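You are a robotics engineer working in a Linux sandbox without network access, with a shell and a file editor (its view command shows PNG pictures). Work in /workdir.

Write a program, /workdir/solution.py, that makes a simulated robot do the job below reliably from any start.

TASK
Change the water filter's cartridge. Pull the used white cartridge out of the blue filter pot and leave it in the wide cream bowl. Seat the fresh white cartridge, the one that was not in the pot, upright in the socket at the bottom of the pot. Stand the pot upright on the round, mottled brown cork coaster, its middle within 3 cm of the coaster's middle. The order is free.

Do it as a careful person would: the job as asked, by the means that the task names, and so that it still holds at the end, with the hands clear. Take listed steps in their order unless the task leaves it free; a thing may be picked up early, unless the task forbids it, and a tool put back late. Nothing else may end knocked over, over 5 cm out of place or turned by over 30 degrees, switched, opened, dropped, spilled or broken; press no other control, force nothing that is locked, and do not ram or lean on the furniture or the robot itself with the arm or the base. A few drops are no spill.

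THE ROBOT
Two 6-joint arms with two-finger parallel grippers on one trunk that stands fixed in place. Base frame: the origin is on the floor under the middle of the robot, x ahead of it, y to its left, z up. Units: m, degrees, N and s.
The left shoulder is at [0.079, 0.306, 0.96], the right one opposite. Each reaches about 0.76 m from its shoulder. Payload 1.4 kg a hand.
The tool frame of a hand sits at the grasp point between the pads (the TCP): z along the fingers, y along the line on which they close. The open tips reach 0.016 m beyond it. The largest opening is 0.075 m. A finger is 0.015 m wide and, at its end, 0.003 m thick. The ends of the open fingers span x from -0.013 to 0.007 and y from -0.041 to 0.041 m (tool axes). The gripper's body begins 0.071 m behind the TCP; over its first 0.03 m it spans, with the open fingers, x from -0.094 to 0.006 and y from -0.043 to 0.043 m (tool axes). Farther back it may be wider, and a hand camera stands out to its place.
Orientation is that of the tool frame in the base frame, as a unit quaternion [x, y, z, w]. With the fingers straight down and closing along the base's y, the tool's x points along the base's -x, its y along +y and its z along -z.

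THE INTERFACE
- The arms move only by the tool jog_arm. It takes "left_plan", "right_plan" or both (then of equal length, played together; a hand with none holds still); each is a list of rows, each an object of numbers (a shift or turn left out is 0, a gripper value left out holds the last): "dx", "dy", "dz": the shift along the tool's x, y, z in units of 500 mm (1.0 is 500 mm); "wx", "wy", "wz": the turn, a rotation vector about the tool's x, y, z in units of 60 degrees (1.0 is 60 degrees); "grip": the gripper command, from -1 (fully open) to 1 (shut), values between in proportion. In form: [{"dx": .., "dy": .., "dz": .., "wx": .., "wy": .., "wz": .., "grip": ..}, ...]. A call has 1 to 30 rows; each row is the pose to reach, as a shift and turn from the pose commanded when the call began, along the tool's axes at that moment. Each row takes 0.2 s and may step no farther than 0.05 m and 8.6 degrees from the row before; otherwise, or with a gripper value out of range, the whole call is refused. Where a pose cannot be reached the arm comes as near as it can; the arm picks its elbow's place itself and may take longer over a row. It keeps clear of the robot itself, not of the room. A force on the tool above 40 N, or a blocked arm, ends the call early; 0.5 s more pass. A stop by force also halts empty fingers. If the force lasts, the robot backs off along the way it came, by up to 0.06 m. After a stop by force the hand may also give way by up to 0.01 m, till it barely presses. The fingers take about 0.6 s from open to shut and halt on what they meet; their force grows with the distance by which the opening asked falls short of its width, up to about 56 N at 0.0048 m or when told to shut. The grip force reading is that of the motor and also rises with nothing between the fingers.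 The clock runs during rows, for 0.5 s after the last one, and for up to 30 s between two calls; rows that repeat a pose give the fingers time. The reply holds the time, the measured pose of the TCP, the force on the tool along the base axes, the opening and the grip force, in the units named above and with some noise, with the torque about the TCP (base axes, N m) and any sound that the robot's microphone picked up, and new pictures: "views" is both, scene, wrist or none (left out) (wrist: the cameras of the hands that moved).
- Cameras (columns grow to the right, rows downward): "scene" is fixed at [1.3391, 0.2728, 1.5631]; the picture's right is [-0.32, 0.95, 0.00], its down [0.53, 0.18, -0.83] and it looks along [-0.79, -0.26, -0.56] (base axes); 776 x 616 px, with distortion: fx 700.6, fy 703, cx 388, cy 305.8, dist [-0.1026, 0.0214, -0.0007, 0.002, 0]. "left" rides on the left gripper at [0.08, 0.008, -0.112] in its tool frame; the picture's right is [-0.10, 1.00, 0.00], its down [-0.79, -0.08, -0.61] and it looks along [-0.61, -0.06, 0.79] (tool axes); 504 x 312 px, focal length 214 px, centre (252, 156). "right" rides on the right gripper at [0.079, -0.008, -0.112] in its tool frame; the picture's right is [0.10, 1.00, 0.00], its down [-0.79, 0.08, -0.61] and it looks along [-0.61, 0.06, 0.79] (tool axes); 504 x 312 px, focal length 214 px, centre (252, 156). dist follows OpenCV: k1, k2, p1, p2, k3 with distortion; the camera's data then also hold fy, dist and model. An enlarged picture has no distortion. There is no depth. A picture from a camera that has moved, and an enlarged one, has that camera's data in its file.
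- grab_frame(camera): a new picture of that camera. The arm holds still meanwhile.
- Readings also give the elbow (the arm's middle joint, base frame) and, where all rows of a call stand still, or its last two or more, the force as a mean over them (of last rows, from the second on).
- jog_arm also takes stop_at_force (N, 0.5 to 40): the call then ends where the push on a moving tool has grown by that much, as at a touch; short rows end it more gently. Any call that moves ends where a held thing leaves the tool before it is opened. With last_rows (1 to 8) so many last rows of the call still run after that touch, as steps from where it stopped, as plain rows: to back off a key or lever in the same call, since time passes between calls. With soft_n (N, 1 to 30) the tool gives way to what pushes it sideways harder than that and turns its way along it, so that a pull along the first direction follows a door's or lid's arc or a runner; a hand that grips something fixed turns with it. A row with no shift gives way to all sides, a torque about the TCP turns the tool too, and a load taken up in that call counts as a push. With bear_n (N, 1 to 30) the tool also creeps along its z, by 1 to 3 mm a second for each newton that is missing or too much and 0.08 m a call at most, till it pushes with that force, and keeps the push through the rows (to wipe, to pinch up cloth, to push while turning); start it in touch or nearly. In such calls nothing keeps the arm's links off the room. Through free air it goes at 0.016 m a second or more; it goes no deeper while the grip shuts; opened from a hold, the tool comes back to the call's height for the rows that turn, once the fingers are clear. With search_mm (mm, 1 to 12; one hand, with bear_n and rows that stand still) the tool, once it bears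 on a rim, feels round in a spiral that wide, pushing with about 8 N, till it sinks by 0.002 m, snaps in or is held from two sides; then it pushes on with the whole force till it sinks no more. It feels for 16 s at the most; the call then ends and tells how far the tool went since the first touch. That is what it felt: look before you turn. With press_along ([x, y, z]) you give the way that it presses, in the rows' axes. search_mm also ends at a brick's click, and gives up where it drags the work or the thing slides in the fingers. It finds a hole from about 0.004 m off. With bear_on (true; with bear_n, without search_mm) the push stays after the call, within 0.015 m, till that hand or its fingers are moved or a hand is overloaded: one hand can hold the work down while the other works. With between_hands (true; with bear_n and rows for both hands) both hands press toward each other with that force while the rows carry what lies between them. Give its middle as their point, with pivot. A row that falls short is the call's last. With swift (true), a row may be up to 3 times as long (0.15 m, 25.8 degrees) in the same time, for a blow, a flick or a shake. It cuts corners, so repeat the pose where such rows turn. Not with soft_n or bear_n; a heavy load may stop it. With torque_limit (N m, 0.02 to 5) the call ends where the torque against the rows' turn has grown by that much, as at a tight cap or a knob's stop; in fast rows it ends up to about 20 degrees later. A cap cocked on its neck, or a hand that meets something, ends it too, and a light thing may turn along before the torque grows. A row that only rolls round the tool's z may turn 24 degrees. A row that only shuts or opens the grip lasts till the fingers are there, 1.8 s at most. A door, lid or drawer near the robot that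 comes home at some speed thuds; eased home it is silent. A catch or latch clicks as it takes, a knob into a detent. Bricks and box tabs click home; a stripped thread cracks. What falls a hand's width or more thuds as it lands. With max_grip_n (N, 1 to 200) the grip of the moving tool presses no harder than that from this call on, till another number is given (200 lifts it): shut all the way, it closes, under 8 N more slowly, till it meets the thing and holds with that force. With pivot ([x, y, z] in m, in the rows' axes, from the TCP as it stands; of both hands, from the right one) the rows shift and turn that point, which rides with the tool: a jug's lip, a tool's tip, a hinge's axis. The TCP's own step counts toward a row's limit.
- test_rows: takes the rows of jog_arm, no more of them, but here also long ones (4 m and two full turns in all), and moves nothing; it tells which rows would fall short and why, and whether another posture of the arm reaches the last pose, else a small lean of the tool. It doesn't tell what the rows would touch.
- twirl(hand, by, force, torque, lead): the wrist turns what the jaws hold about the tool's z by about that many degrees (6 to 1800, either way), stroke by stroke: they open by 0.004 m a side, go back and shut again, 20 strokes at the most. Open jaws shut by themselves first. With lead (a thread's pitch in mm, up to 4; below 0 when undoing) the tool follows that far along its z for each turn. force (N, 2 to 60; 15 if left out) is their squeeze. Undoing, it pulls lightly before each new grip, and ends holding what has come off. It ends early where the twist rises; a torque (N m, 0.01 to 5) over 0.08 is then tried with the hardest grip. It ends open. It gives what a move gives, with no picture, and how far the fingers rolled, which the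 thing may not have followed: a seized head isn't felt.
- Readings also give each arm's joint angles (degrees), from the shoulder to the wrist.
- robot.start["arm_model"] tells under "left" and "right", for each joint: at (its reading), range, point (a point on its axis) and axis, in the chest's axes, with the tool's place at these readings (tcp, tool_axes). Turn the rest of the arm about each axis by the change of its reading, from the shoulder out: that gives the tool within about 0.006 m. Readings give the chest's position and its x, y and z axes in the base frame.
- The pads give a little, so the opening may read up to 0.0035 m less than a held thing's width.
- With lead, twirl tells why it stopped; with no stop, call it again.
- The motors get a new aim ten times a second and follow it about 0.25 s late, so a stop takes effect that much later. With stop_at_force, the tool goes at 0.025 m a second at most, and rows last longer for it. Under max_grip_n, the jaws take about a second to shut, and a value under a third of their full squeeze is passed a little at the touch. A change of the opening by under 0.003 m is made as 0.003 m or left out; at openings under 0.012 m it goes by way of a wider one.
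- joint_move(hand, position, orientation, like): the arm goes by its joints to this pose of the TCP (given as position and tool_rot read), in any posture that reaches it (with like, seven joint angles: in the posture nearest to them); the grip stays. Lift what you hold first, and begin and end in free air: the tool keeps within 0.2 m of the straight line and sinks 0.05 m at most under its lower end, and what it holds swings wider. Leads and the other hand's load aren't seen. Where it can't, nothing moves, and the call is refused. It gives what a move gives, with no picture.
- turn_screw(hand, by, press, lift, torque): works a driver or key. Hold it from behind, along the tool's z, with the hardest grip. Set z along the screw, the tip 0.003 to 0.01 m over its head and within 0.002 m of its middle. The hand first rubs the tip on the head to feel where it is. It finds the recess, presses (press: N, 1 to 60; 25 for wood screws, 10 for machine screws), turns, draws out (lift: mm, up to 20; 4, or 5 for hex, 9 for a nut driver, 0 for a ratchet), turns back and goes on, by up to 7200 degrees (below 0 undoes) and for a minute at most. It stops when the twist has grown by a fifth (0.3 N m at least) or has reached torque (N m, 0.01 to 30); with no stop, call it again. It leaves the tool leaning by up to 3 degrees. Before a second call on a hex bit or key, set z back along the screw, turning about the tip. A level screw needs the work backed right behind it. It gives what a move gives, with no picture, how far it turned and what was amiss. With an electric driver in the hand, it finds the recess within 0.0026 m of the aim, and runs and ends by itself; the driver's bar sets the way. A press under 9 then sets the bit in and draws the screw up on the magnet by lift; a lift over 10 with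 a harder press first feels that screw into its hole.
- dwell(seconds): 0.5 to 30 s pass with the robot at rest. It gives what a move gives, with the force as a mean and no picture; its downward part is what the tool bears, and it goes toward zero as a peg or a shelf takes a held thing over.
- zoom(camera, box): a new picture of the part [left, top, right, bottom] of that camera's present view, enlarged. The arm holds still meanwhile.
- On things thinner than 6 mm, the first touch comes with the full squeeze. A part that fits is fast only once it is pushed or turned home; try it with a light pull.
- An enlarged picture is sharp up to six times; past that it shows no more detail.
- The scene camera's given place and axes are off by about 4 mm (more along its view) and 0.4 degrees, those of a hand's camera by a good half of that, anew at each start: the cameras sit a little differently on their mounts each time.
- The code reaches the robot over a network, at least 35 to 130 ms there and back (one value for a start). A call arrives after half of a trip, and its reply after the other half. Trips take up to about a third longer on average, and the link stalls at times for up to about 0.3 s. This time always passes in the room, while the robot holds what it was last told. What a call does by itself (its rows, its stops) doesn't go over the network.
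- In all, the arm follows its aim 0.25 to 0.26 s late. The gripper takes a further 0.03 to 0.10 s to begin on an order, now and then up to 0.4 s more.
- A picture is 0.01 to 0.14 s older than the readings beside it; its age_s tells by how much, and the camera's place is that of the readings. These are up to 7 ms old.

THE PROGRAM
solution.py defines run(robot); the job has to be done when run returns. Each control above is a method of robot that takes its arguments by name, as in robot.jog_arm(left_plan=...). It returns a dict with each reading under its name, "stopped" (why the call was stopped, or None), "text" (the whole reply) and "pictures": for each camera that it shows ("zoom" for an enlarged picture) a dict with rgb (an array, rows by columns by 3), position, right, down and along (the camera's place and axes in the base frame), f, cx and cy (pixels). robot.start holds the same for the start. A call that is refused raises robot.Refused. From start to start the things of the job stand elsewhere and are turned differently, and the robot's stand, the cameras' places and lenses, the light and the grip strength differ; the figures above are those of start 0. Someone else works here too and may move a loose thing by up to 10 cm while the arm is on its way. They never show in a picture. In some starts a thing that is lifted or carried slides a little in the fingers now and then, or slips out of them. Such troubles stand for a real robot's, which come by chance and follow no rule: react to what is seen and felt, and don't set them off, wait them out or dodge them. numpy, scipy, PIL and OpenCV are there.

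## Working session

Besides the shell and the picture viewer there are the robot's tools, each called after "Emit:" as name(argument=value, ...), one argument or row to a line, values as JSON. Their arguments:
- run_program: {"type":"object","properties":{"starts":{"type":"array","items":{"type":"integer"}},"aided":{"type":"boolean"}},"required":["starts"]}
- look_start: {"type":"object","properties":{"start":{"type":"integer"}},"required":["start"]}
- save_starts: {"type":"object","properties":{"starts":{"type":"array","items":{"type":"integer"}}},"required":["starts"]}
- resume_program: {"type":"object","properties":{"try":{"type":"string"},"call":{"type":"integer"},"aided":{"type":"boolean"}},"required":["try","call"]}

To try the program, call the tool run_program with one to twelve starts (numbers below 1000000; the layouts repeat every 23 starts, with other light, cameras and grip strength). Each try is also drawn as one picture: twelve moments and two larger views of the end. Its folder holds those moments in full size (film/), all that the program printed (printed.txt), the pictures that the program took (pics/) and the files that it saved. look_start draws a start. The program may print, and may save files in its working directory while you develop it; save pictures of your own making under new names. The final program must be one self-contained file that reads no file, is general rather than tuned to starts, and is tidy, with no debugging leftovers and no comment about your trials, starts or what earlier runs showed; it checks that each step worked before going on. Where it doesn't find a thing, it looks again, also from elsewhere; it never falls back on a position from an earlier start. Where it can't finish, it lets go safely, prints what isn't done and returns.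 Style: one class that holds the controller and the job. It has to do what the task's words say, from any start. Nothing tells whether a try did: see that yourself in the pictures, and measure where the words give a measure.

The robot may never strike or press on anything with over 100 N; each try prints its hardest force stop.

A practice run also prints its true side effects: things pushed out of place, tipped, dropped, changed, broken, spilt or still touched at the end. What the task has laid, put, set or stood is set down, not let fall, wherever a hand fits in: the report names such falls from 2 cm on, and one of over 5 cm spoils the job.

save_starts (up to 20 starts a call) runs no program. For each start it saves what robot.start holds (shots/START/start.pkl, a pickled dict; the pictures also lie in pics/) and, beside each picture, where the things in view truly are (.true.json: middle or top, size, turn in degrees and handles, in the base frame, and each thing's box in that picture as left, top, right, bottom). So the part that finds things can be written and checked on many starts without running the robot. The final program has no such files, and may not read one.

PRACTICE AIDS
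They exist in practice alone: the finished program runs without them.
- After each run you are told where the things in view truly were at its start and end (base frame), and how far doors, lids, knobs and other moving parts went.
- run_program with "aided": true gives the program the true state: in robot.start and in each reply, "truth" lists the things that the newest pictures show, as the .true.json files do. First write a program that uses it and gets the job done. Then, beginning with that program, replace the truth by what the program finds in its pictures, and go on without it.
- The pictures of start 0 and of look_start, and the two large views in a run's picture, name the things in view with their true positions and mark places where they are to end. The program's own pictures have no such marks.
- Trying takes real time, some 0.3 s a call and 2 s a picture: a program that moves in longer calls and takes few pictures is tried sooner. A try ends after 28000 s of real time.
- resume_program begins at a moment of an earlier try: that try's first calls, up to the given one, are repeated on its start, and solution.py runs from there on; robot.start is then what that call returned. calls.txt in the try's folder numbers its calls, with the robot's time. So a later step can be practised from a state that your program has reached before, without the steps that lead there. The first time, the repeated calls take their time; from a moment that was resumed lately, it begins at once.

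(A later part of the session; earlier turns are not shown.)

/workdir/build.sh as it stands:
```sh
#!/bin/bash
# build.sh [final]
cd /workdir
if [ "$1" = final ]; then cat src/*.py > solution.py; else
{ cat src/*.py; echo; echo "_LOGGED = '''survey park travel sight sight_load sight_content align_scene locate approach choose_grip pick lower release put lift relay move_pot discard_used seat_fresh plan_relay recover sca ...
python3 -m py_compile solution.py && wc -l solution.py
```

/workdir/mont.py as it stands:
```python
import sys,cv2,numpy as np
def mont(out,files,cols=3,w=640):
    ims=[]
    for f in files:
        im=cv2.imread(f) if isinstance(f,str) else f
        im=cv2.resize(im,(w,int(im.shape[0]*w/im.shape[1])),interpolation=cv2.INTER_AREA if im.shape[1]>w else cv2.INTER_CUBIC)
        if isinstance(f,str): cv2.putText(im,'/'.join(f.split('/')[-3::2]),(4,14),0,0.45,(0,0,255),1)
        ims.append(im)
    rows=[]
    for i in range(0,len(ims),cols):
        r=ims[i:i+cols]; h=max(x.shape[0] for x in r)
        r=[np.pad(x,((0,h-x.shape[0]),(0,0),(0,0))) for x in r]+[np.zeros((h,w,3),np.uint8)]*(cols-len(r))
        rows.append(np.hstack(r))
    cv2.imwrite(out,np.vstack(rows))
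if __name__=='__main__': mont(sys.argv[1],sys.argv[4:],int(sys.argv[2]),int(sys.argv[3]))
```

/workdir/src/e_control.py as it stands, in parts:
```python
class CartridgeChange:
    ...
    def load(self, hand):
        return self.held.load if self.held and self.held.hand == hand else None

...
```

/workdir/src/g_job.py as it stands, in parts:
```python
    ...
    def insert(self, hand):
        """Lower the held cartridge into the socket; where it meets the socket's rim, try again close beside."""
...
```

```bash
cd /workdir && cat src/ee_look.py src/f_plan.py
```

```text
    # ------------------------------------------------------------ looking

    def lens_at(self, hand, pose):
        """The view that a hand's camera has at a pose."""
        lens = self.lenses[hand]
        return Record(**{**vars(lens), "eye": pose[0] + pose[1] @ lens.eye, "axes": lens.axes @ pose[1].T})

    def picture(self, camera, thing=None, margin=0.03):
        """A new view in the base frame, enlarged round a thing if one is given, with the arms masked."""
        if camera == "scene":
            whole = Record(**{**vars(self.scene), "eye": self.scene.eye + self.scene_shift})
        else:
            whole = self.lens_at(camera, self.pose(camera))
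        box = np.zeros(4)
        if thing is not None:
            pixels = project(whole, surface_points(thing))
            border = margin * pixels_per_metre(whole, middle(thing))
            box = np.clip([pixels.min(0) - border, pixels.max(0) + border], 0, whole.size).ravel()
        extent = box[2:] - box[:2]
        if extent.min() > 16 and (extent / whole.size).max() < 0.75:
            view = make_view(self.robot.zoom(camera=camera, box=[int(b) for b in box])["pictures"]["zoom"])
        else:
            view = make_view(self.robot.grab_frame(camera=camera)["pictures"][camera])
        if camera == "scene":
            view.eye = view.eye + self.scene_shift
            for hand in HANDS:
                mask_balls(view, *arm_balls(self.arms[hand], *self.pose(hand), self.width(hand)))
        else:
            (position, axes), (read, frame) = self.pose(camera), self.read_pose(camera)
            view.eye, view.axes = position + axes @ frame.T @ (view.eye - read), view.axes @ frame @ axes.T
            centres, radii = fingers(self.arms[camera], self.width(camera))
            mask_balls(view, position + centres @ axes.T, radii)
        return view

    def look_pose(self, hand, name, near):
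        """A pose, like the one given, from which the hand's camera looks down on a thing's top."""
        thing, (position, axes) = self.things[name], near
        forward = unit(axes[:, 2] * [1, 1, 0] + 0.1 * heading(azimuth_of(self.arms[hand], position)))
        back, up, dip = grid(np.arange(0.0, 0.19, 0.03), np.arange(0.03, 0.16, 0.02), np.arange(-40, 21, 10))
        poses = (position - np.outer(back, forward) + np.outer(up, UP),
                 turn(np.outer(np.radians(dip), np.cross(forward, UP))) @ axes)
        lens = self.lenses[hand]
        points = surface_points(thing)
        top = points[points[:, 2] > points[:, 2].max() - 0.07]
        framed = in_picture(lens, project(lens, (top - poses[0][:, None]) @ poses[1]), 12).mean(1)
        sight = poses[0] + poses[1] @ lens.eye - [*middle(thing)[:2], points[:, 2].max()]
        elevation = np.degrees(np.arcsin(unit(sight)[:, 2]))
        costs = (self.pose_cost(hand, poses, self.others(), self.width(hand) + 0.02, self.load(hand))
                 + 3 * (back + up) + np.abs(dip) / 80 + 4 * (1 - framed) + np.maximum(22 - elevation, 0) / 10)
        costs += [self.hiding_cost(hand, pose, name) for pose in zip(*poses)]
        k = np.argmin(costs + self.variety(len(costs)))
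        if costs[k] >= UNFIT:
            raise RuntimeError(f"the {hand} hand cannot get a look")
        return poses[0][k], poses[1][k]

    def vantage(self, hand, points, things):
        """A high pose from which the hand's camera sees, past the things, many of the points from near by."""
        arm, lens = self.arms[hand], self.lenses[hand]
        toward = np.radians(azimuth_of(arm, points.mean(0)))
        joints = self.chance.uniform([toward - 0.5, 0.9, 0.6, 0.2, -0.7, -1.9],
                                     [toward + 0.5, 2.0, 2.0, 1.65, 0.7, 1.9], (12000, 6))
        positions, axes = self.with_droop(hand, *solve_pose(arm, joints)[:2])
        eyes = positions + axes @ lens.eye
        framed = in_picture(lens, project(lens, (points - positions[:, None]) @ axes), 25).mean(1)
        costs = np.linalg.norm((eyes - points.mean(0))[:, :2], axis=1) - framed
        costs += UNFIT * (np.minimum(positions[:, 2], eyes[:, 2]) < COUNTER_Z + POT.height + 0.05)
        k = min(np.argsort(costs)[:100], key=lambda k: costs[k] - 2 * np.mean(
            visible(self.lens_at(hand, (positions[k], axes[k])), points, things)))
        return positions[k], axes[k]

    def sight(self, hand, name, span, lean=3.0):
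        """Measure a resting thing with a hand's camera, and by it how the hand droops. Returns the view."""
        guess = self.things[name]
        view = self.picture(hand, guess, span + 0.01)
        seen = fit(view, guess, self.in_view(name), span, (span, span, 0.008), lean if upright(guess) else 10.0)
        position, _ = self.pose(hand)
        fix = turn_onto(seen.axis, rested(seen, guess).axis)
        thing = body(seen.shape, position + fix @ (seen.foot - position), fix @ seen.axis)
        drop = thing.foot[2] - guess.foot[2]
        if seen.support < 0.5 or seen.count < 45 or angle_between(seen.axis, thing.axis) > 10 or abs(drop) > 0.03:
            if guess.shape is CARTRIDGE:
                self.lose(name)
            raise RuntimeError(f"{TITLES[name]} is not where it was seen")
        droop = self.droop[hand]
        droop.twist = droop.twist + rotvec(fix) @ stance(azimuth_of(self.arms[hand], position))
        droop.drop += drop
        view.eye, view.axes = position + fix @ (view.eye - position) - drop * UP, view.axes @ fix.T
        self.place(name, rested(thing, guess))
        return view

    def sight_content(self, view, name):
        """Measure a cartridge that is in the pot."""
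        span, lean = (0.008, 2.0) if self.seated(name) else (0.02, 15.0)
        seen = fit(view, self.things[name], self.in_view(name), span, (span / 2,) * 3, lean)
        if seen.support < 0.6 or seen.count < 25:
            self.lose(name)
            raise RuntimeError(f"{TITLES[name]} is not in the pot as expected")
        self.place(name, seen)

    def sight_load(self, hand):
        """Measure how the load hangs in the fingers: a cartridge with the hand's camera, the pot from afar."""
        guess = self.carried()
        camera, span, enough = ("scene", 0.025, 0.6) if guess.shape is POT else (hand, 0.012, 0.75)
        view = self.picture(camera, guess, span + 0.01)
        seen = fit(view, guess, self.in_view(self.held.name, *self.contents(self.held.name)), span, (0.008,) * 3, 8.0)
        if seen.support > enough and seen.count > 45:
            self.held.load = in_tool_frame(seen, *self.pose(hand))

    def align_scene(self, name):
        """Shift the scene camera's frame so that it sees a thing where a hand's camera has just seen it."""
        thing = self.things[name]
        seen = fit(self.picture("scene", thing, 0.04), thing, self.in_view(name), 0.03, (0.02, 0.02, 0.001), 0.5)
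        if seen.support > 0.5 and seen.count > 70:
            offset = (thing.foot - seen.foot) * [1, 1, 0]
            self.scene_shift += offset
            for other in self.others(name):
                other.foot += offset

    def confirm(self, camera, name, guess, view=None):
        """Fit a resting thing closely in a view, or else in a new, enlarged picture."""
        in_pot = self.holds("pot", guess)
        exact = camera == "scene" and not in_pot
        lean = 15.0 if in_pot or not upright(guess) else 1.0 if exact else 3.0
        view, span = (view, 0.0) if view else (self.picture(camera, guess, 0.027), 0.012)
        if guess.shape is CARTRIDGE and not in_pot:
            view = masked(view, self.in_view(name))
        seen = fit(view, guess, self.in_view(name), span, (0.02, 0.02, 0.001 if exact else 0.006), lean)
        share = seen.count / len(outline(view, seen, count=96, whole=True)[0])
        return Record(thing=seen if in_pot else rested(seen, guess), support=seen.support, share=share,
                      score=seen.support * min(1.0, share / (0.3 if in_pot else 0.65)))

    def searches(self, camera, view, name):
        """Lists of poses in which a thing may be in a view: standing on the counter or, a cartridge, anywhere."""
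        shape, last = SHAPES[name], self.last_pose(name)
        known = [thing for thing in self.in_view(name, "used", "fresh") if thing.shape is not BOWL]
        image = against_counter(view, known) if known and shape is not POT else None
        colours = None if image is None else partial(colours_on_counter, image)
        clear = masked(view, self.in_view(name, *self.contents(name)))
        area = middle(last)[:2, None] + np.array([-0.35, 0.35] if shape is CARTRIDGE else [-0.2, 0.2]) if last else WORK_AREA
        yield search(clear, [body(shape, COUNTER_Z * UP)], area, colours)
        if shape is not CARTRIDGE:
            return
        if "pot" in self.things and set(self.contents("pot")) <= {name}:
            pot = self.things["pot"]
            models = [leaning((pot.foot[2] + 0.065) * UP, azimuth, lean) for lean in range(0, 99, 14)
                      for azimuth in np.linspace(0, 360, min(lean // 3 + 1, 24), endpoint=False)]
            opening = masked(view, [], pot.foot + circle(POT.inner[1][-1] - 0.003, POT.height, 24))
            found = search(opening, models, pot.foot[:2, None] + [-0.05, 0.05], partial(white_knob, image))
            yield [guess for guess in found if cylindrical(pot, surface_points(guess))[0].max() < POT.radius]
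        before = self.scene if camera == "scene" and last else None
        azimuths = range(0, 360, 15)
        if "bowl" in self.things:
            floor = self.things["bowl"].foot + BOWL.inner[0][0] * UP
            models = [body(shape, floor[2] * UP), *(lying(np.zeros(3), azimuth, floor[2]) for azimuth in azimuths)]
            found = search(clear, models, floor[:2, None] + [-0.1, 0.1], None, before)
            yield [guess for guess in found if self.holds("bowl", guess)]
        yield search(clear, [lying(np.zeros(3), azimuth) for azimuth in azimuths], area, colours, before)

    def candidates(self, camera, name):
        """The poses that a camera's whole view makes likely for a thing, and that leave room for the others."""
        view = self.picture(camera)
        for guesses in self.searches(camera, view, name):
            if SHAPES[name] is CARTRIDGE:
                guesses = [guess for guess in guesses if all(
                    gap(other, middle(guess), hollow=middle(guess)[2] > COUNTER_Z + 0.06) > 0.012
                    for other in self.others(name, "coaster", "bowl"))]
            fits = sorted((self.confirm(camera, name, guess, view) for guess in guesses), key=lambda seen: -seen.score)
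            yield from (seen.thing for seen in fits[:3] if seen.score > 0.45)

    def locate(self, name, camera="scene"):
        """Find a thing where it was or else anywhere in a camera's view. Returns whether its place is known.

        If its place is hidden, it is taken to be still there unless it shows plainly somewhere else.
        """
        enough = 0.5 if name == "pot" else 0.65
        plain = 0.8 if SHAPES[name] is CARTRIDGE else enough
        best, hidden = Record(score=0.0), False
        if name in self.things:
            best = self.confirm(camera, name, self.things[name])
            hidden = best.share < 0.15
            if hidden:
                enough = plain = 0.85
            elif best.share < 0.55 and best.support > enough:
                return True
        if best.score < plain:
            for guess in self.candidates(camera, name):
                best = max(best, self.confirm(camera, name, guess), key=lambda seen: seen.score)
                if best.score > plain:
                    break
        if best.score >= enough:
            self.place(name, best.thing)
        return best.score >= enough or hidden

    def has_moved(self, name):
        """Look whether a thing is now somewhere else."""
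        before = self.things[name].foot
        return self.locate(name) and flat_distance(before, self.things[name].foot) > 0.012

    def survey(self):
        """Bring what is known up to date with the scene camera. Returns the names of the things not found."""
        for name in ("pot", "bowl", "coaster", "fresh", "used"):
            if name == "used" and not self.last_pose(name):
                if "pot" in self.things:
                    self.place(name, body(CARTRIDGE, self.things["pot"].foot + SOCKET_FLOOR * UP))
            elif not (name in self.contents("pot") or (self.held and self.held.name == name)):
                if not self.locate(name):
                    self.lose(name)
                elif upright(self.things[name]):
                    self.ground += list((self.things[name].foot + circle(SHAPES[name].outer[1][0], 0.0))[:, :2])
        return [name for name in SHAPES if name not in self.things]

    def scan(self, name):
        """Look for a thing with the hands' cameras: in the pot, round where it was, and all over the counter."""
        x, y = grid(*(np.arange(low + 0.1, high - 0.1, 0.07) for low, high in WORK_AREA))
        counter, last = np.stack([x, y, 0 * x + COUNTER_Z + 0.03], -1), self.last_pose(name)
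        places = [(counter, False)]
        if last:
            places.insert(0, (counter[np.argsort(np.linalg.norm(counter - last.foot, axis=1))[:30]], False))
        if SHAPES[name] is CARTRIDGE and "pot" in self.things and not self.contents("pot"):
            places.insert(0, (self.things["pot"].foot + np.vstack([circle(0.03, 0.05), circle(0.055, 0.09)]), True))
        for points, in_pot in places:
            for hand in sorted(HANDS, key=lambda hand: flat_distance(self.arms[hand].base, points.mean(0))):
                self.travel(hand, self.vantage(hand, points, self.others()))
                if in_pot:
                    self.sight(hand, "pot", 0.04)
                found = self.locate(name, hand)
                self.park(hand)
                if found:
                    return

    def look_around(self):
        """Take the hands out of the way and find all things, looking again from elsewhere for missing ones."""
        if not self.things:
            self.survey()
        for elsewhere in (False, True):
            for hand in HANDS:
                self.park(hand, elsewhere)
            missing = self.survey()
            if not missing:
                return
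        for name in missing:
            if name != "used" or name in self.astray:
                self.scan(name)
        if "used" not in self.things and "used" not in self.astray:
            self.survey()

    # ------------------------------------------------------------ planning

    def cartridge_grips(self, hand, thing, height):
        """Tool poses that take a cartridge at a height above its foot, and how much they are disliked.

        Where the arm is too short, the grasp point stays back and the fingers' ends do the work.
        """
        if upright(thing):
            swing, tilt, askew = grid(np.arange(-45, 46, 15), np.r_[0:70:5, 70:93:2.5], np.arange(-48, 49, 12))
            height += np.interp(tilt, [70, 80], [0.0, 0.004])[:, None]
        else:
            swing, tilt, askew = grid(np.arange(-90, 91, 15), np.arange(0, 81, 5), [0, -15, 15, 180])
        azimuth = azimuth_of(self.arms[hand], middle(thing)) + swing
        along = thing.axis @ tool_axes(azimuth, tilt)
        axes = tool_axes(azimuth, tilt, np.degrees(np.arctan(along[:, 1] / (along[:, 0] + 1e-9))) + askew)
        position = np.broadcast_to(thing.foot + height * thing.axis, (len(axes), 3))
        slack = solve_joints(self.arms[hand], *self.with_droop(hand, position, axes, -1))[1]
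        short = np.clip(1.2 * (0.001 - slack), 0, 0.03)
        cost = np.abs(swing) / 150 + np.abs(tilt - 45) / 150 + np.abs(askew) % 180 / 24 + (short / 0.008) ** 2
        from_the_foot = (np.mean(height) > WAIST + 0.01) & (along[:, 2] > 0.15)
        return *backed((position, axes), short[:, None]), cost + UNFIT * from_the_foot

    def rim_grips(self, hand, thing):
        """Tool poses that take the pot by its rim, with the fingers along the wall, and how much they are disliked."""
        swing, tilt, side = grid(np.arange(-45, 46, 15), np.arange(25, 76, 5), [-1, 1])
        azimuth = azimuth_of(self.arms[hand], thing.foot) + swing + 7 * side
        depth = np.interp(tilt, [45, 75], [0.013, 0.004])
        position = (thing.foot + np.outer(POT.height - depth, UP) + 0.066 * side[:, None] * heading(azimuth + 90)
                    + np.interp(tilt, [45, 75], [0.0, 0.010])[:, None] * heading(azimuth))
        cost = np.abs(swing) / 150 + np.abs(tilt - 45) / 150 + (np.maximum(tilt - 45, 0) / 25) ** 2
        return position, tool_axes(azimuth, tilt), cost

    def plan_pick(self, name, purpose, hands=HANDS, like=None):
        """The hand and grip with which a thing is best taken; purpose(hand, name, load) plans what follows.

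        With like, an earlier plan, only small changes to that are weighed.
        """
        thing, things = self.things[name], self.others(name, "coaster")
        mark = "pot" if self.holds("pot", thing) else name
        heights = [like.height] if like else [None] if name == "pot" else [KNOB] if upright(thing) else [KNOB, WAIST]
        best = Record(cost=UNFIT)
        for hand, height in itertools.product(hands, heights):
            positions, axes, costs = self.cartridge_grips(hand, thing, height) if height else self.rim_grips(hand, thing)
            if like:
                change = np.linalg.norm(rotvec(axes @ like.pose[1].T), axis=1) / 0.35
                costs += change + UNFIT * ((change > 1) | (np.linalg.norm(positions - like.pose[0], axis=1) > 0.05))
            else:
                costs += self.variety(len(costs))
            opening = FULL_OPENING if height == WAIST else GRIP_OPENING
            for back, weight in ((0.0, 1.0), (STANDOFF, 0.5)):
                positions, axes, costs = (part[costs < min(best.cost, UNFIT / 2)] for part in (positions, axes, costs))
                if len(costs):
                    costs += weight * self.pose_cost(hand, backed((positions, axes), back), things, opening, hollow=True)
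            onward = {}
            for k in np.argsort(costs):
                if costs[k] >= best.cost:
                    break
                pose = positions[k], axes[k]
                load = as_gripped(thing, *pose)
                key = (*np.round(load.axis * 15), np.round(load.foot[1] * 20))
                if key not in onward:
                    onward[key] = purpose(hand, name, load).cost
                    if self.seated(name):
                        onward[key] += self.plan_socket(hand, name, load).cost
                cost = costs[k] + onward[key]
                if cost < best.cost:
                    cost += self.hiding_cost(hand, backed(pose, STANDOFF), mark)
                if cost < best.cost:
                    best = Record(cost=cost, hand=hand, pose=pose, height=height, opening=opening)
        return best

    def best_release(self, hand, name, load, feet, frames, cost):
        """Of the given places and stances for a load, the one where the hand best comes, lets go and leaves."""
        position, axes = tool_for(load, feet, frames)
        things, opening = self.others(name, "coaster"), opening_for(load)
        cost = cost + self.pose_cost(hand, (position, axes), things, opening)
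        cost += self.reach_cost(hand, (position + 0.025 * UP, axes)) / 2
        ok = cost < UNFIT
        if ok.any():
            cost[ok] += self.pose_cost(hand, backed((position[ok], axes[ok]), STANDOFF), things, opening) / 2
        k = np.argmin(cost)
        return Record(cost=cost[k], foot=feet[k], frame=frames[k])

    def plan_put(self, hand, name, load, target):
        """The best way to stand or lay a load as a target is."""
        if not upright(target):
            frames = stance(foot_azimuth(target), LYING, np.arange(0, 360, 15))
            return self.best_release(hand, name, load, np.tile(target.foot, (len(frames), 1)), frames, 0.0)
        swing, lean = grid(np.arange(-45, 46, 15), [0] if load.shape is POT else np.arange(-15, 16, 5))
        feet = target.foot + np.outer(load.shape.outer[1][0] * np.abs(np.sin(np.radians(lean))), UP)
        frames = stance(azimuth_of(self.arms[hand], target.foot) + swing, lean)
        return self.best_release(hand, name, load, feet, frames, np.abs(swing) / 150 + (lean / 14) ** 2)

    def putting(self, target):
        return lambda hand, name, load: self.plan_put(hand, name, load, target)

    def pot_target(self):
        return body(POT, self.things["coaster"].foot + COASTER.height * UP)

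    def plan_coaster(self, hand, name, load):
        return self.plan_put(hand, name, load, self.pot_target())

    def plan_socket(self, hand, name, load):
        """The best way to lower a cartridge into the pot: upright, or as nearly so as the rim allows."""
        foot = self.things["pot"].foot
        swing, slant = grid(np.arange(-45, 46, 15), [0.0, -2.5, -5.0])
        azimuth = azimuth_of(self.arms[hand], foot) + swing
        frames = stance(azimuth, slant)
        cost = np.abs(swing) / 150 - slant / 4 + self.reach_cost(hand, tool_for(load, foot + 0.085 * UP, frames))
        cost += self.pose_cost(hand, tool_for(load, foot + SOCKET_FLOOR * UP, frames),
                               self.others("used", "fresh", "coaster"), opening_for(load), hollow=True)
        leans = np.arange(0, 21, 5)
        entry = np.array([self.reach_cost(hand, tool_for(load, foot + OVER_POT * UP, stance(azimuth, lean))) + lean / 25
                          for lean in leans])
        k = np.argmin(cost + entry.min(0))
        return Record(cost=cost[k] + entry[:, k].min(), frame=frames[k],
                      entry=stance(azimuth[k], leans[np.argmin(entry[:, k])]))

    def plan_bowl(self, hand, name, load):
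        """The best way to set a cartridge down in the bowl, so that it falls or tips as little as can be."""
        bowl = self.things["bowl"]
        toward = azimuth_of(self.arms[hand], bowl.foot)
        angles = np.hstack([grid([-20, 0, 20], [-12, 0, 6, 12, 18, 24, 32, 50, 70], [0]),
                            grid(np.arange(0, 360, 45), [LYING], np.arange(0, 360, 30))])
        ahead, aside, k = grid(np.arange(-0.09, 0.01, 0.015), [-0.04, 0.0, 0.04], np.arange(angles.shape[1]))
        swing, lean, spin = angles[:, k]
        frames = stance(toward + swing, lean, spin)
        feet = bowl.foot + np.outer(ahead, heading(toward)) + np.outer(aside, heading(toward + 90))
        feet -= (lean == LYING)[:, None] * frames[:, :, 2] * CARTRIDGE.height / 2
        points = feet[:, None] + surface_points(body(CARTRIDGE, np.zeros(3))) @ np.swapaxes(frames, 1, 2)
        radius, height = cylindrical(bowl, points)
        feet += np.outer((np.interp(radius, BOWL.inner[1][1:], BOWL.inner[0][1:]) - height).max(1), UP)
        fall = feet[:, 2] + frames[:, 2, 2] * CARTRIDGE.height / 2 - CARTRIDGE.radius - bowl.foot[2] - BOWL.inner[0][0]
        off_centre = np.hypot(ahead, aside)
        stays = (np.abs(lean) < 20) & (off_centre < 0.07)
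        cost = (off_centre / 0.1) ** 2 + np.where(stays, (lean / 20) ** 2 + np.abs(swing) / 150, 0.6 + fall / 0.02)
        return self.best_release(hand, name, load, feet, frames, cost)

    def cost_with(self, name, thing, plan):
        """The cost of a plan if a thing were elsewhere."""
        actual = self.things
        self.things = {key: body(other.shape, other.foot, other.axis) for key, other in actual.items()}
        self.place(name, thing)
        cost = plan().cost
        self.things = actual
        return cost

    def free_spots(self, name):
        """Points with room for a thing on the part of the counter that things have stood on, handiest first."""
        x, y = grid(np.arange(0.25, 0.9, 0.04), np.arange(-0.7, 0.7, 0.04))
        spots = np.stack([x, y, 0 * x + COUNTER_Z], -1)
        hull = cv2.convexHull(np.array(self.ground, np.float32))
        depth = np.array([cv2.pointPolygonTest(hull, tuple(spot[:2]), True) for spot in spots])
        room = np.min([np.linalg.norm((spots - middle(thing))[:, :2], axis=1) - thing.shape.radius
                       for thing in self.others(name)], axis=0) - SHAPES[name].radius
        good = (depth > SHAPES[name].outer[1][0]) & (room > 0.03)
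        far = np.min([np.linalg.norm((spots - arm.base)[:, :2], axis=1) for arm in self.arms.values()], axis=0)
        return spots[good][np.argsort((far - np.minimum(room, 0.1))[good])]

    def plan_relay(self, name, purpose, bound):
        """Where to stand or lay a thing in order to take it anew, if that costs less than bound; else None."""
        thing, spots = self.things[name], self.free_spots(name)
        options = [(0.4, body(thing.shape, spot), purpose) for spot in spots[:24]
                   if not upright(thing) or flat_distance(spot, thing.foot) > 0.03]
        if not upright(thing):
            options += [(1.6, lying(spot, azimuth), self.putting(body(CARTRIDGE, spot)))
                        for spot in spots[:12:4] for azimuth in range(0, 360, 45)]
        best = None
        for cost, target, onward in options:
            if cost < bound:
                cost += self.cost_with(name, target, lambda: self.plan_pick(name, onward))
            if cost < bound:
                cost += self.plan_pick(name, self.putting(target)).cost
            if cost < bound:
                bound, best = cost, target
        return best
```

```bash
cd /workdir && cat src/g_job.py; cat debug.py; cat mkexp.py; cat tmp/e2.py; cat lg.sh
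```

```text
    # ------------------------------------------------------------ handling

    def choose_grip(self, name, purpose, hands=HANDS, like=None):
        plan = self.plan_pick(name, purpose, hands, like)
        if plan.cost >= UNFIT:
            raise RuntimeError(f"{TITLES[name]} is out of reach")
        return plan

    def approach(self, name, purpose):
        """Bring open fingers round a thing, measuring it with the hand's camera on the way. Returns the grip."""
        mark = "pot" if name in self.contents("pot") else name
        plan = self.choose_grip(name, purpose)
        hand = plan.hand
        self.set_opening(hand, plan.opening)
        if mark == name or self.seated(name):
            self.travel(hand, self.look_pose(hand, mark, plan.pose))
        else:
            self.travel(hand, self.vantage(hand, surface_points(self.things[name]), self.others(name)))
        view = self.sight(hand, mark, 0.04)
        if mark != name:
            self.sight_content(view, name)
        if mark == "pot" and not self.scene_shift.any():
            self.align_scene(mark)
        plan = self.choose_grip(name, purpose, [hand])
        self.set_opening(hand, plan.opening)
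        self.travel(hand, backed(plan.pose, 0.06 if name == "pot" else STANDOFF), 0.02)
        self.sight(hand, mark, 0.015, 1.0)
        plan = self.choose_grip(name, purpose, [hand], plan)
        self.line(hand, backed(plan.pose, 0.018), 0.01, 0.005)
        self.line(hand, plan.pose, 0.006, 0.003, 5)
        if mark != "pot" and self.beyond_fingers(name, plan) > 0.004:
            self.sight(hand, mark, 0.02, 1.0)
            plan = self.choose_grip(name, purpose, [hand], plan)
            self.line(hand, plan.pose, 0.006, 0.003, 5)
            if self.beyond_fingers(name, plan) > 0.017:
                raise RuntimeError(f"{TITLES[name]} is just out of reach")
        return plan

    def beyond_fingers(self, name, plan):
        """How far ahead of the grasp point the place is where a cartridge is to be taken."""
        thing = in_tool_frame(self.things[name], *self.pose(plan.hand))
        return thing.foot[2] + plan.height * thing.axis[2]

    def pick(self, name, purpose):
        """Take hold of a thing and lift it. Returns the hand."""
        plan = self.approach(name, purpose)
        hand = plan.hand
        load = as_gripped(self.things[name], *self.pose(hand))
        self.set_opening(hand, 0.0)
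        width = self.width(hand)
        least, most = {None: (0.002, 0.018), KNOB: (0.009, 0.024), WAIST: (0.035, 0.06)}[plan.height]
        if not least < width < most:
            self.back_off(hand, plan.opening)
            raise RuntimeError(f"the fingers shut to {width:.3f} m, not on {TITLES[name]}")
        self.held = Record(hand=hand, name=name, load=load, width=width)
        self.lift(hand)
        return hand

    def lift(self, hand):
        """Raise the load off the counter, or out of the pot, and see how it hangs."""
        position, axes = self.pose(hand)
        if not self.holds("pot", self.carried()):
            inward = -heading(azimuth_of(self.arms[hand], position))
            ways = position + CARRY * UP + np.outer([0.0, 0.01, 0.02], inward)
            k = np.argmin(self.reach_cost(hand, (ways, np.array([axes] * 3))) + [0, 0.1, 0.2])
            self.line(hand, (ways[k], axes), 0.008, 0.008)
        elif upright(self.carried()):
            plan, foot = self.plan_socket(hand, self.held.name, self.held.load), self.last_pose("pot").foot
            self.shift(hand, 0.035 * UP, 0.008)
            self.line(hand, tool_for(self.held.load, foot + 0.085 * UP, plan.frame), within=0.008)
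            self.line(hand, tool_for(self.held.load, foot + OVER_POT * UP, plan.entry), within=0.008)
        else:
            rise = self.last_pose("pot").foot[2] + OVER_POT - surface_points(self.carried())[:, 2].min()
            self.line(hand, (position + rise * UP, axes), 0.01, 0.008)
        self.sight_load(hand)

    def lower(self, hand, goal, start=0.015, within=0.005, beyond=0.02):
        """Lower the load from start above a pose till it rests. Returns how far above the pose that is."""
        self.line(hand, (goal[0] + start * UP, goal[1]), 0.008, within, 5)
        heights = []
        for _ in range(25 + int(start / 0.005)):
            position, axes = self.pose(hand)
            heights.append(position[2] - goal[0][2])
            pressing = self.aims[hand][0][2] < self.read_pose(hand)[0][2] - 0.002
            if heights[-1] < -beyond or (pressing and len(heights) > 2 and heights[-3] - heights[-1] < 0.003):
                break
            self.follow(hand, straight((position, axes), (np.r_[goal[0][:2], position[2] - 0.005], goal[1])), 0.005)
        return heights[-1]

    def back_off(self, hand, opening):
        """Open the fingers and draw them back along themselves."""
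        self.set_opening(hand, opening)
        self.shift(hand, -0.055 * self.pose(hand)[1][:, 2])

    def release(self, hand, level):
        """Let go of the load where it rests, on a surface at a level."""
        self.follow(hand, straight(self.pose(hand), self.pose(hand)), 0.005, relax=True)
        held, thing, self.held = self.held, self.carried(), None
        self.place(held.name, body(thing.shape, [*thing.foot[:2], level]) if upright(thing) or thing.shape is POT
                   else lying(middle(thing), foot_azimuth(thing), level))
        self.back_off(hand, opening_for(held.load))

    def put(self, hand, purpose, mark=None):
        """Carry the load to where purpose plans it and set it down; mark names the thing that this depends on."""
        name = self.held.name
        for _ in range(3):
            plan = purpose(hand, name, self.held.load)
            if plan.cost >= UNFIT:
                raise RuntimeError(f"{TITLES[name]} cannot be put there as it is held")
            self.travel(hand, tool_for(self.held.load, plan.foot + CARRY * UP, plan.frame), 0.02)
            if not (mark and self.has_moved(mark)):
                break
        self.sight_load(hand)
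        goal = tool_for(self.held.load, plan.foot, plan.frame)
        level = surface_points(moved(self.held.load, *goal))[:, 2].min()
        if self.lower(hand, goal) > 0.018:
            raise RuntimeError(f"something is in the way of {TITLES[name]}")
        self.release(hand, level)

    def relay(self, name, purpose, bearable=1.4):
        """Put a thing at a handier spot if it is awkward to take it straight to its end. Returns whether."""
        direct = self.plan_pick(name, purpose).cost
        target = self.plan_relay(name, purpose, direct) if direct > bearable else None
        if target:
            self.put(self.pick(name, self.putting(target)), self.putting(target))
        return target is not None

    def insert(self, hand):
        """Lower the held cartridge into the socket; where it meets the socket's rim, try again close beside."""
        def above(height, frame, offset=(0.0, 0.0, 0.0)):
            return tool_for(self.held.load, self.things["pot"].foot + height * UP + frame @ offset, frame)

        plan = self.plan_socket(hand, self.held.name, self.held.load)
        if plan.cost >= UNFIT:
            raise RuntimeError("the socket is out of reach")
        self.travel(hand, above(OVER_POT, plan.entry), 0.02)
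        self.sight_load(hand)
        for height, span, lean in ((0.085, 0.015, 2.0), (0.06, 0.008, 0.4)):
            self.line(hand, above(height, plan.frame), 0.01, 0.004)
            self.sight(hand, "pot", span, lean)
        for offset in [np.zeros(3), *(0.004 * heading([0, 180, 60, 240, 120, 300])), *circle(0.008, 0.0, 8)]:
            goal = above(SOCKET_FLOOR, plan.frame, offset)
            if self.lower(hand, goal, SOCKET_TOP - SOCKET_FLOOR + 0.01, 0.002, 0.01) < 0.008:
                return
            self.shift(hand, 0.015 * UP, 0.008)
        raise RuntimeError("the cartridge does not go into the socket")

    def recover(self):
        """After a trouble: put down what is held, and draw the hands back from what they touch."""
        if self.held:
            hand, name = self.held.hand, self.held.name
            self.lift(hand)
            self.survey()
            spots = self.free_spots(name)[:12]
            targets = [self.things[name], *(body(SHAPES[name], spot) for spot in spots)]
            if not upright(self.carried()) and name != "pot":
                targets += [lying(spot, azimuth) for spot in spots[::3] for azimuth in range(0, 360, 45)]
            purposes = [self.putting(target) for target in targets]
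            self.put(hand, min(purposes, key=lambda purpose: purpose(hand, name, self.held.load).cost))
        for hand in HANDS:
            pose, width = self.pose(hand), self.width(hand)
            if pose[0][2] > COUNTER_Z and self.clearance(hand, pose, self.others(), width) < 0.01:
                if width > 0.002:
                    self.back_off(hand, max(GRIP_OPENING, min(width + 0.005, FULL_OPENING)))
                else:
                    self.shift(hand, 0.04 * UP)

    def let_go(self):
        """Set down what is still held right where it is, and take the hands away."""
        if self.held:
            hand, (position, axes) = self.held.hand, self.pose(self.held.hand)
            height = surface_points(self.carried())[:, 2].min() - COUNTER_Z
            self.lower(hand, (position - height * UP, axes), height)
            self.release(hand, COUNTER_Z)
        for hand in HANDS:
            self.park(hand)

    # ------------------------------------------------------------ the job

    def move_pot(self):
        if not self.relay("pot", self.plan_coaster):
            self.put(self.pick("pot", self.plan_coaster), self.plan_coaster, "coaster")

    def discard_used(self):
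        if not self.relay("used", self.plan_bowl, UNFIT / 4):
            self.put(self.pick("used", self.plan_bowl), self.plan_bowl, "bowl")

    def seat_fresh(self):
        if self.relay("fresh", self.plan_socket):
            return
        hand = self.pick("fresh", self.plan_socket)
        frame = self.plan_socket(hand, "fresh", self.held.load).frame
        near = tool_for(self.held.load, self.things["pot"].foot + 0.09 * UP, frame)
        self.travel(hand, self.look_pose(hand, "pot", near), 0.025)
        self.sight(hand, "pot", 0.04)
        self.sight_load(hand)
        self.insert(hand)
        near = self.pose(hand)
        self.release(hand, self.things["pot"].foot[2] + SOCKET_FLOOR)
        self.travel(hand, self.look_pose(hand, "pot", near))
        self.sight_content(self.sight(hand, "pot", 0.015), "fresh")

    def undone(self):
        """The parts of the job that are not done, each with its step and the things that it needs."""
        parts = [(self.on_coaster(), self.move_pot, {"pot", "coaster"}, "the pot is not on the coaster"),
                 ("used" in self.contents("bowl"), self.discard_used, {"used", "bowl", "pot"},
                  "the used cartridge is not in the bowl"),
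                 (self.seated("fresh"), self.seat_fresh, {"fresh", "pot", "used"},
                  "the fresh cartridge is not in the socket")]
        return [Record(step=step, needs=needs, words=words) for done, step, needs, words in parts if not done]

    def next_step(self):
        """The step that is due, or None when there is none that can be taken."""
        steps = [part.step for part in self.undone() if part.needs <= set(self.things) and self.troubles[part.step] < 8]
        if "used" in self.contents("pot"):
            steps = [step for step in steps if step != self.seat_fresh]
            if steps == [self.move_pot, self.discard_used]:
                later = self.cost_with("pot", self.pot_target(), lambda: self.plan_pick("used", self.plan_bowl))
                if self.plan_pick("used", self.plan_bowl).cost + 1 < later:
                    steps.reverse()
        return min(steps, key=lambda step: self.troubles[step] // 4, default=None)

    def run(self):
        """Look, take the step that is due and look again, till the job is done or nothing more can be."""
        for _ in range(24):
            step = None
            try:
                self.recover()
                self.look_around()
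                step = self.next_step()
                if step is None:
                    break
                step()
            except (RuntimeError, self.robot.Refused) as trouble:
                print(f"Trouble: {trouble}.")
                self.troubles[step] += 1
        try:
            self.let_go()
        except (RuntimeError, self.robot.Refused) as trouble:
            print(f"Trouble: {trouble}.")
        for name in SHAPES.keys() - self.things.keys():
            print(f"Not found: {TITLES[name]}.")
        print("\n".join(f"Not done: {part.words}." for part in self.undone()) or "The job is done.")


def run(robot):
    CartridgeChange(robot).run()


# ================= development wrapper (not part of the final program)
import time as _time, traceback as _tb, pickle as _pickle
_file = open('log.txt', 'w')
_state = Record(truth={}, n=0, me=None, depth=0)
np.set_printoptions(precision=4, suppress=True, linewidth=200)


def _note_truth(reply):
    for t in reply.get("truth") or []:
        if isinstance(t, dict) and "centre" in t:
            if "drawer" not in t["name"]:
                key = t["name"] + "'" * sum(u["name"] == t["name"] for u in reply["truth"][:reply["truth"].index(t)])
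                _state.truth[key] = t


class _Robot:
    def __init__(self, robot):
        self._r = robot
        self.start = robot.start
        self.Refused = robot.Refused
        self.calls = 0
        _note_truth(robot.start)

    def __getattr__(self, name):
        f = getattr(self._r, name)
        def call(**k):
            self.calls += 1
            r = f(**k)
            _note_truth(r)
            _calls.append((name, k, {a: b for a, b in r.items() if a not in ("pictures", "text")}))
            if name in ("jog_arm", "dwell"):
                hs = [h for h in HANDS if h + "_plan" in k] or list(HANDS)
                extra = [x for x in r if "reach" in x or "sound" in x or "heard" in x]
                for h in hs:
                    _log(f"#{self.calls} {name} {h} n={len(k.get(h + '_plan', []))} t={r.get('t')} p={r[h + '_position']} F={r[h + '_contact_force']} w={r[h + '_width']} g={r[h + '_grip_force']}",
                         r["stopped"] or "", *[f"{x}: {r[x]}" for x in extra])
            return r
        return call


def _log(*a):
    _file.write("  " * _state.depth + " ".join(str(x) for x in a) + "\n"); _file.flush()


def _fmt(a):
    if isinstance(a, Record) and hasattr(a, "foot") and hasattr(a, "axis"):
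        return f"<{a.foot} {a.axis}>"
    if isinstance(a, Record) and hasattr(a, "rgb"):
        return "view"
    if isinstance(a, Record):
        return "{" + ", ".join(f"{k}={_fmt(v)}" for k, v in vars(a).items()) + "}"
    if isinstance(a, tuple) and len(a) == 2 and getattr(a[1], "shape", None) == (3, 3):
        return f"({a[0]} z={a[1][:, 2]})"
    if callable(a):
        return getattr(a, "__name__", "f")
    if isinstance(a, float):
        return f"{a:.4f}"
    return str(a)


_fit = fit
def fit(view, guess, others=(), *a, **k):
    seen = _fit(view, guess, others, *a, **k)
    if a and a[0] == 0:
        return seen
    _state.n += 1
    name = [n for n, s in SHAPES.items() if s is guess.shape][0]
    _log(f"fit[{_state.n}] {name} d={(seen.foot - guess.foot) * 1000} lean={angle_between(seen.axis, guess.axis):.1f} sup={seen.support:.2f} n={seen.count}")
    im = np.ascontiguousarray(view.rgb[:, :, ::-1].astype(np.uint8))
    for t, col in ((guess, (0, 255, 255)), (seen, (0, 0, 255))):
        P = outline(view, t, others, 64)[0]
        for u in project(view, P):
            cv2.circle(im, tuple(int(x) for x in u * 16), 16, col, -1, cv2.LINE_AA, 4)
    cv2.putText(im, f"{_state.n} {name} {seen.support:.2f} {seen.count}", (5, 20), 0, 0.6, (0, 255, 0), 2)
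    cv2.imwrite(f"fit_{_state.n:03d}.jpg", im)
    if DUMP:
        _pickle.dump((Record(**{**vars(view), "slopes": {}, "rgb": view.rgb.astype(np.uint8), "mask": view.mask.astype(np.uint8)}), name, vars(guess), [vars(o) for o in others], a, k), open(f"fit_{_state.n:03d}.pkl", "wb"))
    return seen


def _wrap(name):
    f = getattr(CartridgeChange, name)
    def g(self, *a, **k):
        _state.me = self
        _log(f"> {name}", *map(_fmt, a))
        _state.depth += 1
        t0 = _time.process_time()
        try:
            r = f(self, *a, **k)
        except Exception as e:
            _state.depth -= 1
            _log(f"! {name}: {e!r}")
            raise
        _state.depth -= 1
        more = ""
        if name == "sight":
            d = self.droop[a[0]]
            more = f"drop={d.drop * 1000:.1f} twist={np.degrees(d.twist)} thing={_fmt(self.things[a[1]])}"
        if name in ("sight_load", "pick") and self.held:
            l = self.held.load
            more = f"load={_fmt(l)} knob={(l.foot + KNOB * l.axis) * 1000} world={_fmt(moved(l, *self.pose(self.held.hand)))}"
        if r is not None or more:
            _log(f"< {name}", _fmt(r), more, f"cpu={_time.process_time() - t0:.1f}")
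        if name in ("survey",):
            for n, t in self.things.items():
                _log("   known", n, _fmt(t))
        if name in ("survey", "sight", "sight_load") and _state.truth:
            for n, t in _state.truth.items():
                if name == "survey" or t != _seen.get(n):
                    _log("   truth", n, t["centre"], t.get("foot_top_z"), {k: v for k, v in t.items() if k in ("lean", "tilt", "up", "axis")})
                _seen[n] = t
        return r
    setattr(CartridgeChange, name, g)


_seen = {}
_calls = []
DUMP = True
for _n in _LOGGED:
    if hasattr(CartridgeChange, _n):
        _wrap(_n)


def run(robot):
    try:
        CartridgeChange(_Robot(robot)).run()
    except Exception:
        print(_tb.format_exc()[-600:]); _log(_tb.format_exc())
    _pickle.dump(({a: b for a, b in robot.start.items() if a != "text"}, _calls), open("calls.pkl", "wb"))
"""mkexp.py run body.py : experiment that embeds the start data of a run"""
import sys, pickle, base64, zlib, numpy as np
st, calls = pickle.load(open(f'runs/{sys.argv[1]}/calls.pkl','rb'))
st = dict(st); st.pop('truth', None)
st['pictures'] = {k: {a: (b if a != 'rgb' else np.asarray(b).shape) for a, b in p.items()} for k, p in st['pictures'].items()}
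blob = base64.b64encode(zlib.compress(repr(st).encode())).decode()
open('tmp/exp.py','w').write(f'''
import base64 as _b, zlib as _z
def resumed(robot):
    st = eval(_z.decompress(_b.b64decode("{blob}")).decode(), {{"array": np.array, "np": np}})
    for p in st["pictures"].values(): p["rgb"] = np.zeros(p["rgb"], np.uint8)
    r = _Robot(robot); now = r.start; r.start = st
    me = CartridgeChange(r)
    me.reading = {{**st, **now}}
    me.aims = {{hand: me.read_pose(hand) for hand in HANDS}}
    return me
''' + open(sys.argv[2]).read())
def run(robot):
    me = resumed(robot)
    me.things = {"pot": body(POT, [0.494, 0.101, 0.92]), "coaster": body(COASTER, [0.502, 0.089, 0.914]), "bowl": body(BOWL, [0.807, 0.139, 0.914]),
                 "used": body(CARTRIDGE, [0.748, 0.147, 0.92]), "fresh": body(CARTRIDGE, [0.808, -0.14, 0.914])}
    me.ground = list((np.array([0.531, -0.1, 0]) + circle(0.058, 0.0))[:, :2]) + list((me.things["coaster"].foot + circle(0.048, 0.0))[:, :2])
    me.troubles[me.seat_fresh] = 0
    try:
        me.run()
    except Exception:
        print(_tb.format_exc()[-900:])
#!/bin/bash
# lg.sh run pattern before after
grep -v "^ *truth\|known\|> locate\|< locate\|> park\|> sight\|> relay\|< relay" runs/$1/log.txt | sed 's/^ *//; s/jog_arm //; s/cpu=.*//; s/  */ /g' | grep -m${5:-1} -B$3 -A$4 -- "$2" | cut -c1-200
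```

```bash
cd /workdir && cat dev.py | head -40; python3 - <<'E'
import sys; sys.path.insert(0,'.')
import json,glob,numpy as np
for lay in (15,4):
  for i in range(lay,80,23):
    f=glob.glob(f'shots/{i}/**/*scene*.true.json',recursive=True)[0]
    t=json.load(open(f))
    t=t if isinstance(t,list) else t.get('things',t)
    print(i,[(x['name'][:12],np.round(x['centre'],3).tolist()) for x in t if 'centre' in x and 'drawer' not in x['name']])
E
sed -n 45,81p src/d_search.py
```

```text
import pickle,json,glob,copy
_src=''.join(open(_f).read() for _f in sorted(glob.glob('src/*.py')))
open('tmp/built.py','w').write(_src)
exec(compile(_src,'tmp/built.py','exec'))
from mont import mont
def draw(view,things,others=(),scale=1,txt=''):
    im=cv2.resize(view.rgb[:,:,::-1].astype(np.uint8),None,fx=scale,fy=scale,interpolation=cv2.INTER_CUBIC)
    for t in things:
        P,N,C=outline(view,t,[o for o in others if o is not t],96)
        for u in project(view,P): cv2.circle(im,tuple(int(x) for x in ((u+.5)*scale-.5)*16),16,(0,0,255),-1,cv2.LINE_AA,4)
    cv2.putText(im,txt,(5,20),0,0.6,(0,255,0),2)
    return im
def tbody(t):
    sh={'w':POT,'s':BOWL,'c':COASTER,'f':CARTRIDGE}[t['name'][0]]
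    return body(sh,[*t['centre'][:2],t['foot_top_z'][0]])

def truth(i):
    T={}
    for t in json.load(open(f'shots/{i}/pics/000_scene.true.json'))['things']:
        if 'centre' not in t or t['name'][0] not in 'wscf': continue
        n={'w':'pot','s':'bowl','c':'coaster','f':'fresh'}[t['name'][0]]
        T['used' if n=='fresh' and t['centre'][2]>0.97 else n]=tbody(t)
    return T
def start(i): return pickle.load(open(f'shots/{i}/start.pkl','rb'))
15 [('filter cartr', [0.531, -0.1, 0.978]), ('stoneware fr', [0.807, 0.139, 0.948]), ('filter cartr', [0.808, -0.14, 0.958]), ('water filter', [0.531, -0.1, 0.976]), ('cork coaster', [0.502, 0.089, 0.917])]
38 [('filter cartr', [0.531, -0.1, 0.978]), ('stoneware fr', [0.807, 0.139, 0.948]), ('filter cartr', [0.808, -0.14, 0.958]), ('water filter', [0.531, -0.1, 0.976]), ('cork coaster', [0.502, 0.089, 0.917])]
61 [('filter cartr', [0.531, -0.1, 0.978]), ('stoneware fr', [0.807, 0.139, 0.948]), ('filter cartr', [0.808, -0.14, 0.958]), ('water filter', [0.531, -0.1, 0.976]), ('cork coaster', [0.502, 0.089, 0.917])]
4 [('filter cartr', [0.651, -0.057, 0.978]), ('stoneware fr', [0.725, 0.325, 0.948]), ('filter cartr', [0.754, 0.01, 0.958]), ('water filter', [0.651, -0.057, 0.976]), ('cork coaster', [0.427, 0.078, 0.917])]
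27 [('filter cartr', [0.651, -0.057, 0.978]), ('stoneware fr', [0.725, 0.325, 0.948]), ('filter cartr', [0.754, 0.01, 0.958]), ('water filter', [0.651, -0.057, 0.976]), ('cork coaster', [0.427, 0.078, 0.917])]
50 [('filter cartr', [0.651, -0.057, 0.978]), ('stoneware fr', [0.725, 0.325, 0.948]), ('filter cartr', [0.754, 0.01, 0.958]), ('water filter', [0.651, -0.057, 0.976]), ('cork coaster', [0.427, 0.078, 0.917])]
73 [('filter cartr', [0.651, -0.057, 0.978]), ('stoneware fr', [0.725, 0.325, 0.948]), ('filter cartr', [0.754, 0.01, 0.958]), ('water filter', [0.651, -0.057, 0.976]), ('cork coaster', [0.427, 0.078, 0.917])]
    light, blue, _ = mean(np.outer([0.02, 0.03, 0.04], axis))
    white = np.clip(2 - np.abs(blue) / 0.15, 0, 1) * np.clip((light + 0.9) / 0.4, 0, 1)
    if axis[2] < 0.9:
        return on_counter * white
    mesh, blue, _ = mean(circle(0.016, 0.06))
    return on_counter * white * np.clip(-mesh / 0.3, 0, 1) * np.clip(2 - np.abs(blue) / 0.2, 0, 1)


def search(view, models, area, colours=None, before=None):
    """The likeliest poses of a thing within an area (x range, y range) of a view, best first.

    The models give its possible poses with its middle over the origin. Edges count, and what the
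    function colours makes of them; with an earlier view of the same camera, only edges that are new.
    """
    ticks = np.arange(-12, 13) * 0.004
    offsets = np.stack(np.meshgrid(ticks, ticks, [0.0]), -1).reshape(-1, 3)
    found = []
    for model, x, y in itertools.product(models, *(np.arange(low + 0.05, high + 0.049, 0.1) for low, high in area)):
        thing = body(model.shape, model.foot + [x, y, 0.0], model.axis)
        if not in_picture(view, project(view, middle(thing)), -0.1 * pixels_per_metre(view, middle(thing))):
            continue
        points, normals, cues = outline(view, thing, count=32, whole=True)
        pixels = project(view, points[:, None] + offsets)
        strength = edge_strength(view, 1.5, pixels, normals, cues)
        if before is not None:
            strength = np.maximum(strength - edge_strength(before, 1.5, pixels, normals, cues), 0)
        open_view = in_picture(view, pixels) * (1 - sample(view.mask, pixels))
        score = (strength * open_view).sum(0) / (0.7 * open_view.sum(0) + 0.3 * len(points))
        if colours:
            score *= colours(view, thing.shape, thing.foot + offsets, thing.axis)
        found.append((score.max(), body(thing.shape, thing.foot + offsets[np.argmax(score)], thing.axis)))
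    best = []
    for score, thing in sorted(found, key=lambda entry: -entry[0]):
        if score > 0.08 and len(best) < 14 and all(
                flat_distance(middle(thing), middle(other)) > 0.03 or thing.axis @ other.axis < 0.7 for other in best):
            best.append(thing)
    return best
```

```bash
cd /workdir && sed -i 's/np.arange(-48, 49, 12))/np.arange(-36, 37, 12))/' src/f_plan.py && grep -n "askew = grid" src/f_plan.py && python3 mkexp.py 013_start15 tmp/e2.py && ./build.sh tmp/exp.py
```

```text
10:            swing, tilt, askew = grid(np.arange(-45, 46, 15), np.r_[0:70:5, 70:93:2.5], np.arange(-36, 37, 12))
13:            swing, tilt, askew = grid(np.arange(-90, 91, 15), np.arange(0, 81, 5), [0, -15, 15, 180])
1737 solution.py
```

Emit:
resume_program(
  try="013_start15",
  call=86,
  aided=true,
)

```text
start 15: the program ran to its end; ended at 386 s after 175 calls; force stops 0; side effects: none; picture: runs/017_start15/film.png
truly, at the start (base frame, m): filter cartridge middle [0.531, -0.1, 0.978], turned -90.0 degrees; stoneware fruit bowl middle [0.807, 0.139, 0.948], turned -12.0 degrees; filter cartridge middle [0.808, -0.14, 0.958], turned 119.0 degrees; water filter pot middle [0.531, -0.1, 0.976], turned -90.0 degrees; cork coaster middle [0.502, 0.089, 0.917], turned -86.0 degrees
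truly, at the end (base frame, m): filter cartridge middle [0.748, 0.147, 0.964], turned -45.0 degrees; stoneware fruit bowl middle [0.807, 0.139, 0.948], turned -12.0 degrees; filter cartridge middle [0.811, -0.142, 0.958], turned 119.0 degrees; water filter pot middle [0.494, 0.101, 0.982], turned -59.0 degrees; cork coaster middle [0.502, 0.089, 0.917], turned -86.0 degrees
truly, parts that move: island top drawer slides from 0 (shut) to 440 (open) mm: 0 at the start, 0 to 0 on the way, 0 at the end
Trouble: the fresh cartridge is just out of reach.
Trouble: the fresh cartridge is just out of reach.
Trouble: the fresh cartridge is just out of reach.
Trouble: the fresh cartridge is just out of reach.
Trouble: the fresh cartridge is just out of reach.
Trouble: the fresh cartridge is just out of reach.
Trouble: the fresh cartridge is just out of reach.
Trouble: the fresh cartridge is just out of reach.
Not done: the fresh cartridge is not in the socket.
```

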